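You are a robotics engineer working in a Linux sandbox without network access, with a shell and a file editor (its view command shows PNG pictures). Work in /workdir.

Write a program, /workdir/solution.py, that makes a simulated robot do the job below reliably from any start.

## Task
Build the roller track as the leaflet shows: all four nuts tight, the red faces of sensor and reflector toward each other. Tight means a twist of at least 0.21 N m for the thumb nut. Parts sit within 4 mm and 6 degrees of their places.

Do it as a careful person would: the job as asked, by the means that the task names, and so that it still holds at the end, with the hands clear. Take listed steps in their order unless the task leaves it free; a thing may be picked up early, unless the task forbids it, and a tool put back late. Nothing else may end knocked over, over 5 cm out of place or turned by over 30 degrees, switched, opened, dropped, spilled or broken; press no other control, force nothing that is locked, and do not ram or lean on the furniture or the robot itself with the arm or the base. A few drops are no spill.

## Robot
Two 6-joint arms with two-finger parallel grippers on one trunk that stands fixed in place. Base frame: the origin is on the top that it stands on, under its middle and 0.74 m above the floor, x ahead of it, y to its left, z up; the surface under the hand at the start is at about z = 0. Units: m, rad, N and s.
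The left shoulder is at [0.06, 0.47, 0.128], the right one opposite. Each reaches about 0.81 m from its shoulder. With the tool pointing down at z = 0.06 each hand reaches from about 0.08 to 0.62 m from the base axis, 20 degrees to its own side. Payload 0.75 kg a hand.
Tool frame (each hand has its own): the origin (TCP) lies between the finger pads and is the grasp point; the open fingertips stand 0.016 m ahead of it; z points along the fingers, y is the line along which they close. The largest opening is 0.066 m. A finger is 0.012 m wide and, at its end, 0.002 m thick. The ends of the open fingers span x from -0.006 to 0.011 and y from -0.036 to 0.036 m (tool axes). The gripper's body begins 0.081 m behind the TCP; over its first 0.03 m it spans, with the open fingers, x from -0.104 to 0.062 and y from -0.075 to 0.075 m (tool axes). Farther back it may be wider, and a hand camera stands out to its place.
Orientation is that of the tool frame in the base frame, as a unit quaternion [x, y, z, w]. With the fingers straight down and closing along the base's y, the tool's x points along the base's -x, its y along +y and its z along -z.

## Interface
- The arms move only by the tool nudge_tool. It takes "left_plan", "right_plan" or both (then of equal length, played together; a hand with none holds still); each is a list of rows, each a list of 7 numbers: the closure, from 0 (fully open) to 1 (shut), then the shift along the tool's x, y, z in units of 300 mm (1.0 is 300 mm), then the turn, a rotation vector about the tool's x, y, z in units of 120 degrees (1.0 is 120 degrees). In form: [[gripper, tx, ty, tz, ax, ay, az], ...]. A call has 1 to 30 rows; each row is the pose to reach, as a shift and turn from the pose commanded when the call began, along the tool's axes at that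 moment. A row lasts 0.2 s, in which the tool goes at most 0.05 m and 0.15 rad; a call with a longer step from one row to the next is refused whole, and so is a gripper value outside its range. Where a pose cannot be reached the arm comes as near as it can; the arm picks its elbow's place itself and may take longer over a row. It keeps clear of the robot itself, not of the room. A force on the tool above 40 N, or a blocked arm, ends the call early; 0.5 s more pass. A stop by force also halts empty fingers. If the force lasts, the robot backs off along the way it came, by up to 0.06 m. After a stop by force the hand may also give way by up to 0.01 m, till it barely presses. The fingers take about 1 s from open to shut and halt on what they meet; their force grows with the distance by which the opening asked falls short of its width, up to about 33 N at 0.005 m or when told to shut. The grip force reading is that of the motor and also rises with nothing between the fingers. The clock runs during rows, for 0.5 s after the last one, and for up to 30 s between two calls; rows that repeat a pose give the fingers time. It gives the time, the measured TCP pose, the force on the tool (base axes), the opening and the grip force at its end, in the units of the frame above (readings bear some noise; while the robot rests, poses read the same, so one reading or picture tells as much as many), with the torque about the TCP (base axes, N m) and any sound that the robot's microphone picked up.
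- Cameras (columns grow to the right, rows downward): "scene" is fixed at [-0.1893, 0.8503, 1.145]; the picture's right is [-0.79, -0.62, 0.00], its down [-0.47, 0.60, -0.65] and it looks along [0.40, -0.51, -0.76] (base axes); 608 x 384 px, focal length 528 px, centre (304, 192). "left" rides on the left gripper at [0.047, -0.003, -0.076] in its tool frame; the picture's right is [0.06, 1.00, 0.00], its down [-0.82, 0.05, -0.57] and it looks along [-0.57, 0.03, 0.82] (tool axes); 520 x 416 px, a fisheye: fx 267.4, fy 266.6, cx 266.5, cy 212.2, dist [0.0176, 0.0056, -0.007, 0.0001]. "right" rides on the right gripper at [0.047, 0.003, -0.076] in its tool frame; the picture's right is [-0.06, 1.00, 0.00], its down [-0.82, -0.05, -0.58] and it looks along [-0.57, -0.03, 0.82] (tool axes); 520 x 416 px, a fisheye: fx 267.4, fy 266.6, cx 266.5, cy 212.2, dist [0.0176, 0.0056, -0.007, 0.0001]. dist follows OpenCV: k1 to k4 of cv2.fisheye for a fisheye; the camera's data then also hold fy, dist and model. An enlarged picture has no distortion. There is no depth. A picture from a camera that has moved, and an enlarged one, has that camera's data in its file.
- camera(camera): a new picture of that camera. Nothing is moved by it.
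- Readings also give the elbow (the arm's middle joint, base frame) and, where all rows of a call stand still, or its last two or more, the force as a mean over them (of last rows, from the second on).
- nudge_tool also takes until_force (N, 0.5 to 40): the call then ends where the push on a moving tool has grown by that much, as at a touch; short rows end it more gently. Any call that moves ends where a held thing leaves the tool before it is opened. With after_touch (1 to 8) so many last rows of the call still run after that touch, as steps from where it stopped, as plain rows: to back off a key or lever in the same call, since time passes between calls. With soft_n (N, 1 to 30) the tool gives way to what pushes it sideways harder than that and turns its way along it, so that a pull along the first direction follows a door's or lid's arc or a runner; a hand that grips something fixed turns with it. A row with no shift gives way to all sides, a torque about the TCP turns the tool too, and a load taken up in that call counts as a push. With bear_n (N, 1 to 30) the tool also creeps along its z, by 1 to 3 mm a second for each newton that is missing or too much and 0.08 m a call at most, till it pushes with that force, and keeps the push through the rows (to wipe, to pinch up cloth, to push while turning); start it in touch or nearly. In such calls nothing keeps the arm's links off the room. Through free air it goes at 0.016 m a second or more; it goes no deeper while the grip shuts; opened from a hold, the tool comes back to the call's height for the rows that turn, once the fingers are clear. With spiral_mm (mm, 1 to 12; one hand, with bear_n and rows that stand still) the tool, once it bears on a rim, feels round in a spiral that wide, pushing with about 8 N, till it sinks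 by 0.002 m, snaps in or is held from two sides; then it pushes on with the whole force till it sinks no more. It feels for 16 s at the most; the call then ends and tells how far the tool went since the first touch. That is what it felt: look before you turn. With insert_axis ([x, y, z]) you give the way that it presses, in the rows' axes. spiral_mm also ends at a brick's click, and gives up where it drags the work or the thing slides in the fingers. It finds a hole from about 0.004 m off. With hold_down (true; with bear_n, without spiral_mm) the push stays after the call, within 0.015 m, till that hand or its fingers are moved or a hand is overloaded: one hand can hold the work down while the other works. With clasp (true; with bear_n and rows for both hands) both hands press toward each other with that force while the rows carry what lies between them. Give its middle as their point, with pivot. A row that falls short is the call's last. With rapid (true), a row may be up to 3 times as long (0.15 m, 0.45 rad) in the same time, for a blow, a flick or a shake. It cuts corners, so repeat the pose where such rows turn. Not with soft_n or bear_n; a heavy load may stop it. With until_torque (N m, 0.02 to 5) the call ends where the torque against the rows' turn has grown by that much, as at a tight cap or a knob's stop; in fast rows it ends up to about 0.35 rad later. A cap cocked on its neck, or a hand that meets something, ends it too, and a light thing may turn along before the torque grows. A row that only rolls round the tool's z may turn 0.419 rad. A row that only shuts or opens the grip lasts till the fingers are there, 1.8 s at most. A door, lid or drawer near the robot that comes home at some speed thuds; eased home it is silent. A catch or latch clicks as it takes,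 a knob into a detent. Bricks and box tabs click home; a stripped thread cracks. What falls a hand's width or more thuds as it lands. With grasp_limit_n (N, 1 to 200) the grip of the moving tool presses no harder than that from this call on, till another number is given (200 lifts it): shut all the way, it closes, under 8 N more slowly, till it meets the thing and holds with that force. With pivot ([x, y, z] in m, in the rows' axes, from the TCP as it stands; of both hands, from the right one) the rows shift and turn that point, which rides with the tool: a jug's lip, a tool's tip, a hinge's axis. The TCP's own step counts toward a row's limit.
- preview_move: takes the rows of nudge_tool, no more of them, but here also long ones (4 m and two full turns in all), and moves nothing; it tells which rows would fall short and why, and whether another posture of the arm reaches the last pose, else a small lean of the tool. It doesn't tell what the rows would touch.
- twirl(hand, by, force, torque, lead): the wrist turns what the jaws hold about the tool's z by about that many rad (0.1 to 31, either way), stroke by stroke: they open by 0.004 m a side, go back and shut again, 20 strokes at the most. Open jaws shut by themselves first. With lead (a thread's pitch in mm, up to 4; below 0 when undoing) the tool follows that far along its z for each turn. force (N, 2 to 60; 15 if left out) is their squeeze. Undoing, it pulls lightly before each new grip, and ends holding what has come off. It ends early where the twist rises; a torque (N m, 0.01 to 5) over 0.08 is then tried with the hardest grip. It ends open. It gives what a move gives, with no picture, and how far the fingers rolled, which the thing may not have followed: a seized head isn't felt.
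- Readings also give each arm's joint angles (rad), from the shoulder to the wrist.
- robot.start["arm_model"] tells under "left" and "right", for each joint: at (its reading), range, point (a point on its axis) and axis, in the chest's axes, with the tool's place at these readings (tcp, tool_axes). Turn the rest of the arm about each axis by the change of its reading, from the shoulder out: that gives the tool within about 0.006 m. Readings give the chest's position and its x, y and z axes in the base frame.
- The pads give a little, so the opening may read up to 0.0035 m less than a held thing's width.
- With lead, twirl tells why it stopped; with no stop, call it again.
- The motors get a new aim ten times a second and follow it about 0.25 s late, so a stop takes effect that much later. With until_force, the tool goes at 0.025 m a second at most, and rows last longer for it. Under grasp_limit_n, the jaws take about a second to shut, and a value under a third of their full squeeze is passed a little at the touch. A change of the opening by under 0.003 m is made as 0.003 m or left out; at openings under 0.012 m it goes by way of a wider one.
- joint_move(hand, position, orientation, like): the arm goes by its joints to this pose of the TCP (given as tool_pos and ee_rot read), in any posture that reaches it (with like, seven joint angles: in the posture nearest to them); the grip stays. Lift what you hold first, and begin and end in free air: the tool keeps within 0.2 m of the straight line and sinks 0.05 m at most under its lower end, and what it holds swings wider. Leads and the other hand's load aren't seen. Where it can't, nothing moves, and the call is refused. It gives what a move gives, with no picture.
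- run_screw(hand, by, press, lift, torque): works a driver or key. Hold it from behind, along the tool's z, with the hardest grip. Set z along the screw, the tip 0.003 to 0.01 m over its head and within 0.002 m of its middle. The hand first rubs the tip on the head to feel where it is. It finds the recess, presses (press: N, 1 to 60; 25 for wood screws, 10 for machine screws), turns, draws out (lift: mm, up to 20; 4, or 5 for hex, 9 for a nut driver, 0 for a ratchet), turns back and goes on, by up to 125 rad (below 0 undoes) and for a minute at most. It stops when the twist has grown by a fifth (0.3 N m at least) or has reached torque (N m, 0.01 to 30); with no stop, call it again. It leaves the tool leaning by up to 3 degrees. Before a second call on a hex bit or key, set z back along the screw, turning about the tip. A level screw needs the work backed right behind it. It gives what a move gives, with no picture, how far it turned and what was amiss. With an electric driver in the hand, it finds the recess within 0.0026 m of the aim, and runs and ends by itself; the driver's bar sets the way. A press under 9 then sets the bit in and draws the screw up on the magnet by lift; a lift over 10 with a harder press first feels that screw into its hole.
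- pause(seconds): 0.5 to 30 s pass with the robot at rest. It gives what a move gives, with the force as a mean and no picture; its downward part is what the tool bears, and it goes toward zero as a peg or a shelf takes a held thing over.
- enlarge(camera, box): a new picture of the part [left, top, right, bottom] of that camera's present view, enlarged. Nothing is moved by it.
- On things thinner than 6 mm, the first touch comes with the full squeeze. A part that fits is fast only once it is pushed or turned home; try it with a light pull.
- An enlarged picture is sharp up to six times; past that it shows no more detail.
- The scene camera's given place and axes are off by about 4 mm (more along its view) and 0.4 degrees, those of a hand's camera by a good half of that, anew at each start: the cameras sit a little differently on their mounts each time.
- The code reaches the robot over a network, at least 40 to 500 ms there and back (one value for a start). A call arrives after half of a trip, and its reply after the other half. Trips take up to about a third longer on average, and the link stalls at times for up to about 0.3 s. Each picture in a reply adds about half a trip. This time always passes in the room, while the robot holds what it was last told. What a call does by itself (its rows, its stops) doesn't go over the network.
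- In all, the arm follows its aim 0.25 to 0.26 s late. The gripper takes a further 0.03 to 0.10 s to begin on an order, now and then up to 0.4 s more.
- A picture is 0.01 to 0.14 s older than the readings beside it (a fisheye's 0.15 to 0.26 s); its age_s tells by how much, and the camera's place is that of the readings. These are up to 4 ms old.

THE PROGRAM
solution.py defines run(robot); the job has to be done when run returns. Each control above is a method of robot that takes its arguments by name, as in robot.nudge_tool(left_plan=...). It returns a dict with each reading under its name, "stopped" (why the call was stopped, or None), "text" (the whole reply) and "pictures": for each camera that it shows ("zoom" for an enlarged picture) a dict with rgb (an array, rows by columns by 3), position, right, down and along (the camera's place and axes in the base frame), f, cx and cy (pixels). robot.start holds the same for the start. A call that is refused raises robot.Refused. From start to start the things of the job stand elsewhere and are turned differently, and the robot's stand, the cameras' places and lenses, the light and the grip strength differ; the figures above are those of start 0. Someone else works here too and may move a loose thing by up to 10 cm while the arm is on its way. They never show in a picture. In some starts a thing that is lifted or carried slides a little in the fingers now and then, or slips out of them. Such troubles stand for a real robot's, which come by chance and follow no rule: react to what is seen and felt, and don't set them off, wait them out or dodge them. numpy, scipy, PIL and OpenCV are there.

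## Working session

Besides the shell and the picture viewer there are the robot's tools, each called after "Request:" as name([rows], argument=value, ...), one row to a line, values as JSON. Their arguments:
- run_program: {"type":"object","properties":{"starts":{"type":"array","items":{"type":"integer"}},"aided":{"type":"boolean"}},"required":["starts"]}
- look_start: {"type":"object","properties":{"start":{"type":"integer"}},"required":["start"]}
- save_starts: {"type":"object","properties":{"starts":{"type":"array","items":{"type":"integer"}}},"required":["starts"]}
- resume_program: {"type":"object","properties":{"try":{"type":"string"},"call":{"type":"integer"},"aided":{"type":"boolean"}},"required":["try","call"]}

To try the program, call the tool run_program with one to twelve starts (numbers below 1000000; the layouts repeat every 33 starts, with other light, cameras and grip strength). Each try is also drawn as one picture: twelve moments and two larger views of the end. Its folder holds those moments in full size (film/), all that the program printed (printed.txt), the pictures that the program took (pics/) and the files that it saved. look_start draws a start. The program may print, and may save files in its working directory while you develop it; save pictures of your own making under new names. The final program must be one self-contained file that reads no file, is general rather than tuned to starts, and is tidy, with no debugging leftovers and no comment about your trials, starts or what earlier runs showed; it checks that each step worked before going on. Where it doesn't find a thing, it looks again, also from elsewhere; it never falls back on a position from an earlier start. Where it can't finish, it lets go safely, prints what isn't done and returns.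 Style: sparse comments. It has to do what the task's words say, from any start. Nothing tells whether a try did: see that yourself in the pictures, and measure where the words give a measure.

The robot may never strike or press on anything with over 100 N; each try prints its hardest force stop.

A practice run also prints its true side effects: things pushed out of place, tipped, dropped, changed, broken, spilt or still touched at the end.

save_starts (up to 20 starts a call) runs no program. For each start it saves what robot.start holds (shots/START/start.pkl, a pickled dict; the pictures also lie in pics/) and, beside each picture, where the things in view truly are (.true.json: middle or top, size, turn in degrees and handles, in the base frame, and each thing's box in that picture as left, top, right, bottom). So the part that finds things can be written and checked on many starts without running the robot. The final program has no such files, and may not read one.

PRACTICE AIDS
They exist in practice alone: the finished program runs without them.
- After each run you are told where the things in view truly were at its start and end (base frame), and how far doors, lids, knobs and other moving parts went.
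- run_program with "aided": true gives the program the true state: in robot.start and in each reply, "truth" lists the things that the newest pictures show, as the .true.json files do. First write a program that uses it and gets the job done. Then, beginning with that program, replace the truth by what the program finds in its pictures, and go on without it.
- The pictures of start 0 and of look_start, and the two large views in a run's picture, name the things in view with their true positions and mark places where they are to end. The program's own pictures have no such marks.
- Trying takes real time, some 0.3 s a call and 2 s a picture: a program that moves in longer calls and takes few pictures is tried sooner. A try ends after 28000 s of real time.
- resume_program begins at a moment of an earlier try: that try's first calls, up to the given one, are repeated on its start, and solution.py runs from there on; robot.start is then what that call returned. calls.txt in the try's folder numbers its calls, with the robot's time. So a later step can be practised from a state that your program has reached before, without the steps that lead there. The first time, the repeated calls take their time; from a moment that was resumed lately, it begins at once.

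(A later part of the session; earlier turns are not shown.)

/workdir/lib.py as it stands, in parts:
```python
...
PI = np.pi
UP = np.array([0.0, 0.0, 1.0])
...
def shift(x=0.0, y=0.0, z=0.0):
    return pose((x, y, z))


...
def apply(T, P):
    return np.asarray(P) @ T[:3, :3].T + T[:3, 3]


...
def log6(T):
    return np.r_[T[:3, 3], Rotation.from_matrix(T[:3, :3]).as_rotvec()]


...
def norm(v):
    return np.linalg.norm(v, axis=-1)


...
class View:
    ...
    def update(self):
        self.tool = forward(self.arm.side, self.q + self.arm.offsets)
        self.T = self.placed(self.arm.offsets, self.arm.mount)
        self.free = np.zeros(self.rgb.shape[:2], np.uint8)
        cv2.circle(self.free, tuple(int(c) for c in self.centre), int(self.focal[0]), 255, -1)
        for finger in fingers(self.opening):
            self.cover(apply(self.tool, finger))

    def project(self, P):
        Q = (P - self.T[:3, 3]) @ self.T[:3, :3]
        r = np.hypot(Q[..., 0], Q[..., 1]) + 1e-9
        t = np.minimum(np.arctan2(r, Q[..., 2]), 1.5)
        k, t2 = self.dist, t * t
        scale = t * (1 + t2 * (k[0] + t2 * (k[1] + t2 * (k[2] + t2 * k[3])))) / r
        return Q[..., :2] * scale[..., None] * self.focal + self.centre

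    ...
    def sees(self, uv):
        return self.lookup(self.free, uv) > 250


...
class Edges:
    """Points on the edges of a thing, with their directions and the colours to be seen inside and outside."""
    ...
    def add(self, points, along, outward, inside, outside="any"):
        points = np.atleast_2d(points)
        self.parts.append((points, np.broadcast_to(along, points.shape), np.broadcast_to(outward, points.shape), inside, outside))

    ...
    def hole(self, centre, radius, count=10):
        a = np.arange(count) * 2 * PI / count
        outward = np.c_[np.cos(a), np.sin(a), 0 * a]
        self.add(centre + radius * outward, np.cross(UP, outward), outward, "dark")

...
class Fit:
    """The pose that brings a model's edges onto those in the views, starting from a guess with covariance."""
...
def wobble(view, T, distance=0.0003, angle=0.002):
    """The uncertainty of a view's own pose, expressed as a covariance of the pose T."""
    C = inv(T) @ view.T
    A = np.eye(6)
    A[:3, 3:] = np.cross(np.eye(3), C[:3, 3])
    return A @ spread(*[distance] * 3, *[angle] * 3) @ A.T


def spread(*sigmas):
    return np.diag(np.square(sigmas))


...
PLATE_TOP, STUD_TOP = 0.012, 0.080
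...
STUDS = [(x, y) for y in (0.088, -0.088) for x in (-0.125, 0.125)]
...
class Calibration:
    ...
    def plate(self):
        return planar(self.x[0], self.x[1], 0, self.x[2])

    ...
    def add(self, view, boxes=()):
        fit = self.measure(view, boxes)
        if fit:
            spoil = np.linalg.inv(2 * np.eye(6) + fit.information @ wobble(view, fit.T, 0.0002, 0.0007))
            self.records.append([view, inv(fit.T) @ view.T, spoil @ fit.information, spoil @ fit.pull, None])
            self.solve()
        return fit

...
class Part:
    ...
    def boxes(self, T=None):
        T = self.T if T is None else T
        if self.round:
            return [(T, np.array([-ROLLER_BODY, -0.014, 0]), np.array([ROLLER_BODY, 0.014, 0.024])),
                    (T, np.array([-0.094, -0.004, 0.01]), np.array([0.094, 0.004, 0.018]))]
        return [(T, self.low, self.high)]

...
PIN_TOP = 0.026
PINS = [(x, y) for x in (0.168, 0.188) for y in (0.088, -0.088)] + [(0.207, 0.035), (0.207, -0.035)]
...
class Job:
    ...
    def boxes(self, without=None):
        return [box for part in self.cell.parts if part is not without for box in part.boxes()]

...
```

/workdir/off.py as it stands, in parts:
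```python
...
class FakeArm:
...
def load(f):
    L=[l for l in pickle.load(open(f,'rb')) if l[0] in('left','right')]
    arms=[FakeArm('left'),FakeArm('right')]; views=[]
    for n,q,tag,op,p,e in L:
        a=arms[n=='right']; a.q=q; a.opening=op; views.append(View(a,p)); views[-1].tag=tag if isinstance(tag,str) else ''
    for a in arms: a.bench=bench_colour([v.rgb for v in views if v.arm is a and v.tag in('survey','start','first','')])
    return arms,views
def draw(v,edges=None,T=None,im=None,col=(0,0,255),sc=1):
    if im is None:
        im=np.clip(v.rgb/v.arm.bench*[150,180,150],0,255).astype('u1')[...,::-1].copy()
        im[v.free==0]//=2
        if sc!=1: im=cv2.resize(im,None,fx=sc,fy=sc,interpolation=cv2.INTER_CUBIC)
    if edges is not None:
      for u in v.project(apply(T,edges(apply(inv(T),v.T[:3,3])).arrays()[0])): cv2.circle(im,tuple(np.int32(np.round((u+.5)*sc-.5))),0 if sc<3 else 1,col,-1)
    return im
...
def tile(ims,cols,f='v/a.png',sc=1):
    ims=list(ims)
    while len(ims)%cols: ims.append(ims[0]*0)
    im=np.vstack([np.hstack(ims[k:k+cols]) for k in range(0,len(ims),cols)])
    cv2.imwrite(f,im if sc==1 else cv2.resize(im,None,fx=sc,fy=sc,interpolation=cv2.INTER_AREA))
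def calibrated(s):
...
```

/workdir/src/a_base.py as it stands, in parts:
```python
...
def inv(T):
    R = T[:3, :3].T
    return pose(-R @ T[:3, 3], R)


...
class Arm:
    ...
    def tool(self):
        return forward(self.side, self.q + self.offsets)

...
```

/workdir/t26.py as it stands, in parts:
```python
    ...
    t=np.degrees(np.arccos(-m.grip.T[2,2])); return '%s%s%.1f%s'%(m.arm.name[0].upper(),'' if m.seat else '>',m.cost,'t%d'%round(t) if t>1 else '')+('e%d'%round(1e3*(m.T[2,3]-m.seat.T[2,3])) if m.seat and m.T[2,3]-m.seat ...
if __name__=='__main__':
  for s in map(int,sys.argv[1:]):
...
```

```bash
cd /workdir; grep -v '^ ' runs/017_start6/log.txt | cut -c1-260
```

```text
55 == left rail -> [ 0.2 -0. ] 3.6 tilt 0
58 refine rail 120 0.93 [ 0.2  0.6 -0.4  0.1 -0.7 -1. ]
60 refine rail 113 0.74 [ 0.2 -0.1  0.  -0.  -0.1  1. ]
62 grip [ 0.4  0.4  0.7  0.3  5.6 -3.3] 0.03 0.03
63 opening 0.0178
68 in hand rail 100 0.84 [ 0.8  0.2  0.7  1.5 -6.5  1.5] [ 0.3  0.5  0.4 12.3  4.3  1.7]
72 == right rail -> far rail 0.8 tilt 16
75 refine rail 108 0.89 [-0.4 -0.5 -0.3  0.   0.4 -3.6]
77 refine rail 114 0.66 [-0.4 -0.  -0.2  0.  -0.1  1.9]
79 grip [ 1.1 -1.5  0.9 -0.5 -2.2  1.3] 0.03 0.03
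80 opening 0.0178
85 in hand rail 105 0.71 [  0.8  -0.1  -0.7   2.3 -15.3  -2.3] [ 0.4  0.4  0.3 11.6  3.1  1.5]
90 above [ 0.7 -0.4  0.4 -4.  -0.8  0.3] [ 7.9  8.2 -5.8]
91 probe [ 0.8  0.1 -1.1  3.3  0.6 -0.6] [2.5 1.8 0.5]
92 in hand rail 106 0.74 [-0.2  0.2 -0.2 -0.9 -4.3  1.3] [ 0.4  0.5  0.3 11.6  3.2  1.5]
93 down [ 1.5 -0.9 -0.8  1.3 -4.1 -1.3] [1.2 1.  1. ]
94 in hand rail 106 0.7 [ 0.2  0.   0.5  3.  -8.7  1.9] [ 0.4  0.5  0.3 11.7  3.7  1.3]
94 seated [  1.8  -0.9  -0.3   4.3 -12.8   0.6]
98 refine rail 108 0.93 [ 0.9 -0.9  0.2 -0.1 -0.9  0.1]
98 == left rail -> near rail 0.5 tilt 16
101 refine rail 108 0.77 [ 0.4  1.   0.1  0.  -0.8 -0.1]
103 refine rail 111 0.74 [-0.5  0.2  0.3  0.  -1.4  0.4]
105 grip [-0.7 -0.6  0.7  1.2  1.8  3.7] 0.0298 0.03
106 opening 0.0178
111 in hand rail 103 0.71 [  1.1  -0.   -0.5   2.5 -11.1   2.7] [ 0.3  0.4  0.3 11.1  3.3  1.5]
116 above [-0.6  0.4 -0.1 -4.6  4.1 -0.9] [ 0.7 -3.1 -7.2]
117 probe [ 1.   1.8  3.9  1.5  1.6 -4.9] [ 1.4 -1.7  7.7]
118 in hand rail 104 0.65 [  0.7   0.1  -0.9  -6.9 -14.2  -5.8] [ 0.4  0.4  0.3 11.5  4.3  1.7]
119 down [ 10.5   3.1  19.4  18.5 -46.8  -6.5] [ 2.9 -6.9 17.6]
120 in hand rail 95 0.11 [ 0.5 -0.8  0.4  7.2 -3.4 -4.4] [ 1.2  0.5  1.5 12.5 25.2  3.4]
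120 seated [ 10.5   3.1  19.4  18.5 -46.8  -6.5]
124 refine rail 108 0.25 [ -0.5   0.8  -0.1   0.1   0.3 -12.5]
124 == right roller -> roller 1 1.2 tilt 16
128 refine roller 62 0.52 [-0.1 -1.4 -2.3 -0.1  8.2  1.4]
130 refine roller 41 0.38 [-0.2  1.2 -0.2  0.2  0.4  5.2]
132 grip [ 0.1 -0.  -1.6 -0.   0.2  0.8] 0.0398 0.04
133 opening 0.0273
140 in hand roller 33 0.17 [-0.8 -0.1 -0.5  0.  12.6 -1. ] [ 1.5  0.5  1.4  0.1 23.9  7.5]
145 above [-2.1  1.1 -2.1  3.7 -6.2  0.5] [ 3.1 -3.1 10.4]
146 probe [-0.3  0.8  0.9  0.7 -8.7 -8.5] [ 2.2 -4.1 13.5]
147 in hand roller 29 0.13 [  1.1   0.    0.6   0.  -24.1   1.3] [ 1.7  0.5  1.4  0.1 19.   7.8]
148 down [  1.6   0.8  -3.9   5.2  -8.8 -16.1] [ 5.5  2.7 17.2]
149 in hand roller 29 0.03 [-0.   0.  -0.  -0.   0.6  0.3] [ 2.   0.6  1.5  0.1 28.5  7.8]
149 seated [  1.6   0.8  -3.9   5.2  -8.8 -16.1]
153 refine roller 32 0.27 [-0.5  1.1 -0.1  0.2  0.8  1.9]
153 == right roller -> roller 2 0.6 tilt 8
156 refine roller 57 0.47 [-0.  -0.7 -1.3 -0.  -7.1 -3.3]
158 refine roller 38 0.29 [-0.   0.7 -0.1  0.2  0.3  1.3]
159 Traceback (most recent call last):
<run_path>.Moved: <<run_path>.Part object at 0x7f0c41a0d8b0>
```

```bash
cd /workdir; cat > vw.py <<'E'
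from off import *
import sys
def loadviews(d):
    out={}
    for r in pickle.load(open(f'runs/{d}/views.pkl','rb')):
        a=FakeArm(r['arm']); a.offsets,a.mount,a.bench=r['offsets'],r['mount'],r['bench']
        v=object.__new__(View); v.arm=a
        for k in ('q','opening','rgb','focal','centre','dist','on_tool'): setattr(v,k,r[k])
        v.image=cv2.GaussianBlur(v.rgb.astype(np.float32),(0,0),.7); v.update(); v.r=r; out[r['n']]=v
    return out
def studs(eye):
    e=Edges()
    for x,y in STUDS: e.hole(np.array([x,y,STUD_TOP]),.004,12); e.hole(np.array([x,y,PLATE_TOP]),.004,12)
    for x,y in PINS: e.hole(np.array([x,y,PIN_TOP]),.003,8)
    return e
def show(v,sc=2,parts=True):
    im=np.clip((v.rgb/(v.arm.bench if v.arm.bench is not None else 170))**.7*[150,170,150]*1.1,0,255).astype('u1')[...,::-1].copy(); im[v.free==0]=im[v.free==0]*.75
    im=cv2.resize(im,None,fx=sc,fy=sc,interpolation=cv2.INTER_CUBIC); r=v.r
    draw(v,plate_edges,r['plate'],im,(255,0,0),sc); draw(v,studs,r['plate'],im,(255,0,255),sc)
    if parts:
        for k,T,f in r['parts'] or []: draw(v,Part(k,T).edges,T,im,(0,160,0),sc)
    if r['held']: draw(v,Part(r['held'][0],np.eye(4)).edges,v.tool@inv(r['held'][1]),im,(0,0,255),sc)
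    cv2.putText(im,str(r['n']),(4,16),0,.6,(0,255,255),2)
    return im
if __name__=='__main__':
    V=loadviews(sys.argv[1]); sc=float(os.environ.get('SC',1)); N=[int(n) for n in sys.argv[2:]]
    tile([show(V[n],2,not V[n].r['held']) for n in N],min(len(N),int(os.environ.get('COLS',2 if sc>1 else 3))),sc=sc/2)
E
SC=1.6 python vw.py 017_start6 85 111 118 140
```

```text
(no output)
```

View /workdir/v/a.png

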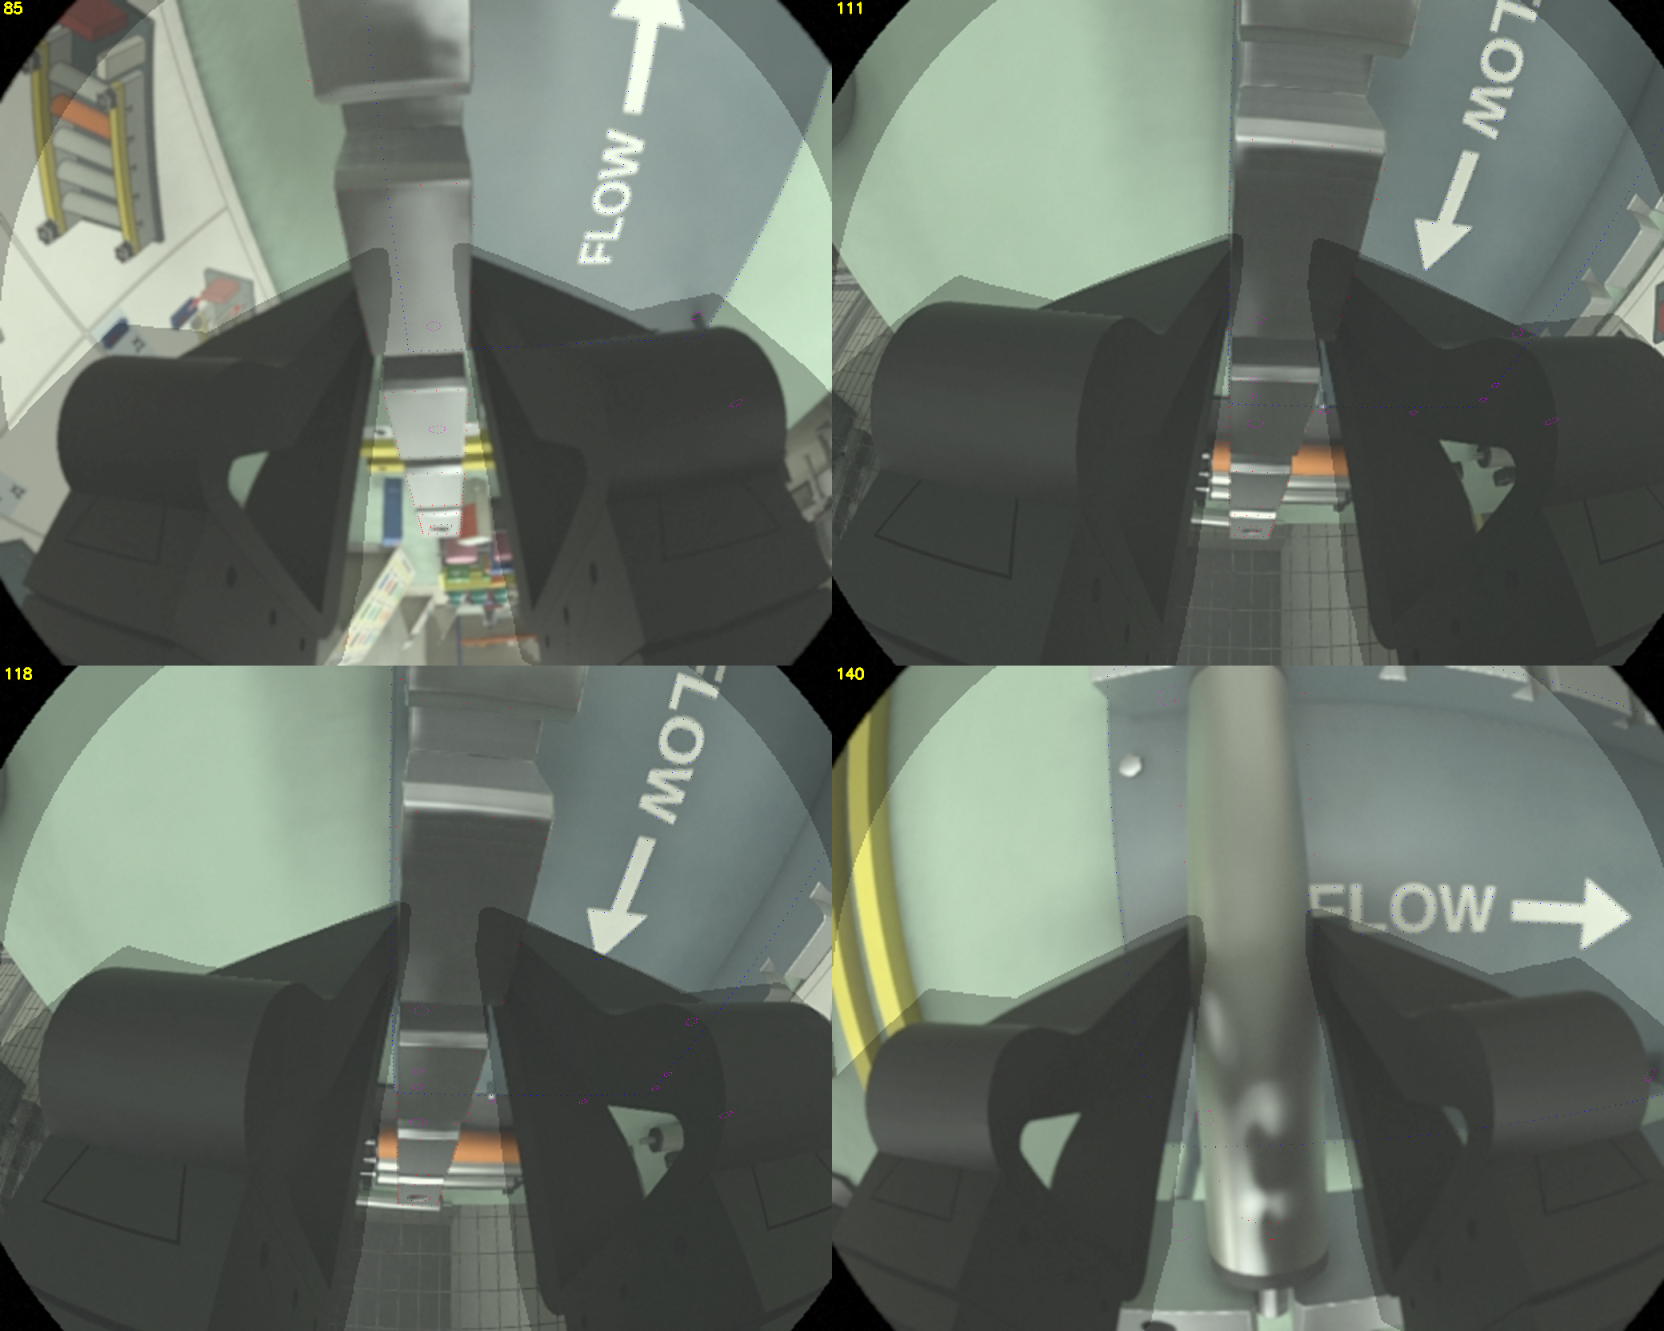

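```bash
cd /workdir; cat > t29.py <<'E'
from vw import *
np.set_printoptions(precision=1)
V=loadviews('017_start6')
for n,sy in ((85,.088),(92,.088),(94,.088),(98,.088),(111,-.088),(118,-.088),(124,-.088)):
    v=V[n]; r=v.r; boxes=[b for k,T,f in r['parts'] if not(r['held'] and k=='rail' and not f) for b in Part(k,T).boxes()]
    if r['held']: boxes+=Part(r['held'][0],v.tool@inv(r['held'][1])).boxes()
    P=r['plate']; f=Fit([v],plate_edges,P,wobble(v,P,.001,.003),(5,3,2),boxes)
    S=np.array([(x,sy,STUD_TOP) for x in(-.125,.125)])
    A=[np.c_[np.eye(3),np.cross(np.eye(3),s).T*-1*-1] for s in S]
    print(n,f.seen,round(f.score,2),((apply(inv(P)@f.T,S)-S)*1e3).ravel(),np.sqrt(np.diag(np.c_[np.eye(3),-np.cross(S[0],np.eye(3)).T]@f.covariance@np.c_[np.eye(3),-np.cross(S[0],np.eye(3)).T].T))*1e3)
    for t in r['truth'] or []:
        if 'rail' in t['name'] and t['centre'][2]>.03: print('     ',t['centre'],t['yaw'], r['held'] and np.round((v.tool@inv(r['held'][1]))@[0,0,.02,1],4).tolist()[:3])
# stud tops
import lib
arms,views,C=calibrated(12)
for s in (12,0,8,16):
    arms,views,C=calibrated(s); o=[]
    for x,y in STUDS:
        def e(eye):
            E=Edges(); a=np.arange(12)*PI/6; out=np.c_[np.cos(a),np.sin(a),0*a]; E.add(out*.0035,np.cross(UP,out),out,'light'); return E
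        T=C.plate@shift(x,y,STUD_TOP); vs=[v for v in views if v.tag=='cal' and norm(v.T[:3,3]-T[:3,3])<.25 and v.sees(v.project(T[:3,3][None]))[0]]
        f=Fit(vs,e,T,spread(.002,.002,.002,1e-4,1e-4,1e-4),(5,3,2)); o.append('%d %.2f %s'%(len(vs),f.score,log6(inv(T)@f.T)[:3]*1e3))
    print(s,' | '.join(o))
E
python t29.py
```

```text
85 117 0.96 [-0.7  0.3  0.1 -0.7  0.2 -0.1] [0.4 0.4 0.6]
      [0.438, -0.051, 0.109] -90.0 [0.4373, -0.0512, 0.1094]
92 118 0.96 [-0.3  0.2  0.3 -0.3  0.1  0.1] [0.4 0.4 0.6]
      [0.437, -0.052, 0.092] -90.0 [0.4367, -0.0521, 0.0919]
94 46 0.93 [-0.2  0.2  0.2 -0.2  0.2  0.1] [0.4 0.6 0.5]
      [0.438, -0.052, 0.033] -90.0 [0.4377, -0.0514, 0.0312]
98 167 0.94 [-0.4  0.6  0.5 -0.4  0.2  0.4] [0.3 0.3 0.4]
      [0.438, -0.052, 0.032] -90.0 None
111 121 0.94 [-0.3 -0.3 -0.2 -0.3 -0.3 -0.3] [0.3 0.4 0.5]
      [0.261, -0.054, 0.113] -90.0 [0.2601, -0.0543, 0.1125]
      [0.438, -0.052, 0.032] -90.0 [0.2601, -0.0543, 0.1125]
118 121 0.95 [-0.3 -0.  -0.5 -0.3  0.3 -0.6] [0.3 0.3 0.5]
      [0.264, -0.053, 0.098] -90.0 [0.2626, -0.0548, 0.0969]
      [0.438, -0.052, 0.032] -90.0 [0.2626, -0.0548, 0.0969]
124 157 0.84 [-0.4 -0.2 -0.2 -0.4 -0.7 -0.3] [0.3 0.3 0.5]
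      [0.264, -0.054, 0.089] -91.0 None
      [0.438, -0.052, 0.032] -90.0 None
12 1 0.04 [-0.2  0.3  0.2] | 4 0.17 [ 0.6  0.5 -0.1] | 5 0.68 [-0.4  0.  -0.7] | 4 0.39 [ 0.5  0.2 -0.3]
0 3 0.07 [ 0.1 -0.2 -0.1] | 4 0.15 [-0.1  0.1 -0.1] | 4 0.66 [ 0.6 -0.4 -0.8] | 4 0.31 [ 0.3 -0.6  0.2]
8 2 0.17 [ 0.2 -0.1  0.3] | 4 0.26 [ 0.1  0.1 -0.3] | 4 0.59 [ 0.5 -0.7 -1.1] | 4 0.38 [0.7 0.1 0.6]
16 1 0.12 [ 0.  -0.1 -0.1] | 4 0.27 [-0.2 -0.9  0.2] | 3 0.78 [ 0.9 -0.  -0.4] | 4 0.25 [ 0.4 -0.4 -0.2]
```

```bash
cd /workdir && wc -l src/*.py && cat build.sh mk.sh devmain.py spy.py cfg.py
```

```text
  251 src/a_base.py
  313 src/b_vision.py
  110 src/c_calib.py
   97 src/d_parts.py
  199 src/e_find.py
  319 src/f_plan.py
  280 src/g_job.py
 1569 total
#!/bin/bash
cd /workdir; cat src/*.py > lib.py; cat src/*.py $1 > solution.py
#!/bin/bash
# mk.sh STEPS [checkpoint]
cd /workdir; if [ -n "$2" ]; then R="'/workdir/runs/$2'"; else R=None; fi
echo "STEPS=$1; RESUME=$R" > cfg.py; ./build.sh "spy.py ${MAIN:-devmain.py} cfg.py"; python -c "import solution"
def run(robot):
    import traceback
    job=start_job(robot,RESUME)
    try:
        if not RESUME:
            job.survey(); note('parts',len(job.cell.parts))
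        for k in range(STEPS):
            checkpoint(job)
            if not job.step(): break
        checkpoint(job)
    except Exception as e:
        note(traceback.format_exc()[-700:]); print('EXC',repr(e))
    finish()
import pickle as _pickle, time as _time, os as _os, sys as _sys
np.set_printoptions(suppress=True,linewidth=200,precision=1)
class Spy:
    def __init__(s,robot,n=0):
        s.robot=robot; s.start=robot.start; s.Refused=robot.Refused; s.log=[]; s.n=n; s.pics=0; s.t=0
    def __getattr__(s,name):
        if name.startswith('_'): raise AttributeError(name)
        f=getattr(s.robot,name)
        def call(**kw):
            s.n+=1
            r=f(**kw); s.t=r.get('time_s',s.t)
            s.log.append((s.n,name,kw,{k:v for k,v in r.items() if k!='pictures'}))
            if r.get('stopped'): note('!',name,str(r['stopped'])[:160])
            return r
        return call
SPY=None; LOG=[]; VIEWS=[]
def note(*w):
    LOG.append('%d %s'%(SPY.n if SPY else 0,' '.join(str(x) for x in w)))
_CL=('Job','Arm','Calibration','Cell','Part','Seat','Grid','Grip','Move','Reach')
def _flat(o,memo):
    if isinstance(o,Spy): return ('@robot',)
    n=type(o).__name__
    if n in _CL or n=='View':
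        if id(o) in memo: return ('@ref',id(o))
        memo[id(o)]=1
        return ('@obj',id(o),n,{k:_flat(v,memo) for k,v in o.__dict__.items() if not(n=='View' and k in('rgb','image','free')) and not(n=='Grid' and k=='xy')})
    if isinstance(o,list): return ['@list']+[_flat(x,memo) for x in o]
    if isinstance(o,tuple): return ('@tuple',)+tuple(_flat(x,memo) for x in o)
    if isinstance(o,dict): return ('@dict',)+tuple((_flat(k,memo),_flat(v,memo)) for k,v in o.items())
    return o
def _unflat(o,memo,robot):
    if isinstance(o,list): return [_unflat(x,memo,robot) for x in o[1:]]
    if isinstance(o,tuple):
        if o[0]=='@robot': return robot
        if o[0]=='@ref': return memo[o[1]]
        if o[0]=='@tuple': return tuple(_unflat(x,memo,robot) for x in o[1:])
        if o[0]=='@dict': return {_unflat(k,memo,robot):_unflat(v,memo,robot) for k,v in o[1:]}
        x=object.__new__(globals()[o[2]]); memo[o[1]]=x
        for k,v in o[3].items(): setattr(x,k,_unflat(v,memo,robot))
        if o[2]=='Cell': x.grid=Cell(x.plate0 if hasattr(x,'plate0') else shift(0,x.grid.low[1]+.8)).grid; x.grid.xy=x.grid.xy[:x.floor.shape[0],:x.floor.shape[1]]
        return x
    return o
def checkpoint(job):
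    import gzip
    with gzip.open('cp_%d.pkl'%SPY.n,'wb',1) as f: _pickle.dump(_flat(job,{}),f)
def restore(f,robot):
    import gzip
    return _unflat(_pickle.load(gzip.open(f,'rb')),{},robot)
def start_job(robot,resume=None):
    global SPY
    SPY=Spy(robot,int(resume.split('_')[-1][:-4]) if resume else 0)
    if resume:
        job=restore(resume,SPY)
        if 'left_tool_pos' in robot.start:
            for a in job.arms: a.read(robot.start)
    else: job=Job(SPY)
    look=Job.look
    def logged(self,arm):
        v=look(self,arm); SPY.pics+=1
        VIEWS.append(dict(n=SPY.n,arm=arm.name,q=v.q,opening=v.opening,rgb=v.rgb,focal=v.focal,centre=v.centre,dist=v.dist,on_tool=v.on_tool,offsets=arm.offsets,mount=arm.mount,bench=arm.bench,
            held=arm.held and (arm.held[0].kind,arm.held[1]),parts=self.cell and [(p.kind,p.T,p.fitted) for p in self.cell.parts],plate=self.calibration.plate,truth=SPY.log[-1][3].get('truth')))
        return v
    Job.look=logged
    return job
def finish():
    open('log.txt','w').write('\n'.join(LOG)+'\n'); _pickle.dump(SPY.log,open('calls.pkl','wb')); _pickle.dump(VIEWS,open('views.pkl','wb'))
    print('calls',SPY.n,'pics',SPY.pics,'t',SPY.t)
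STEPS=12; RESUME='/workdir/runs/016_start6/cp_55.pkl'
```

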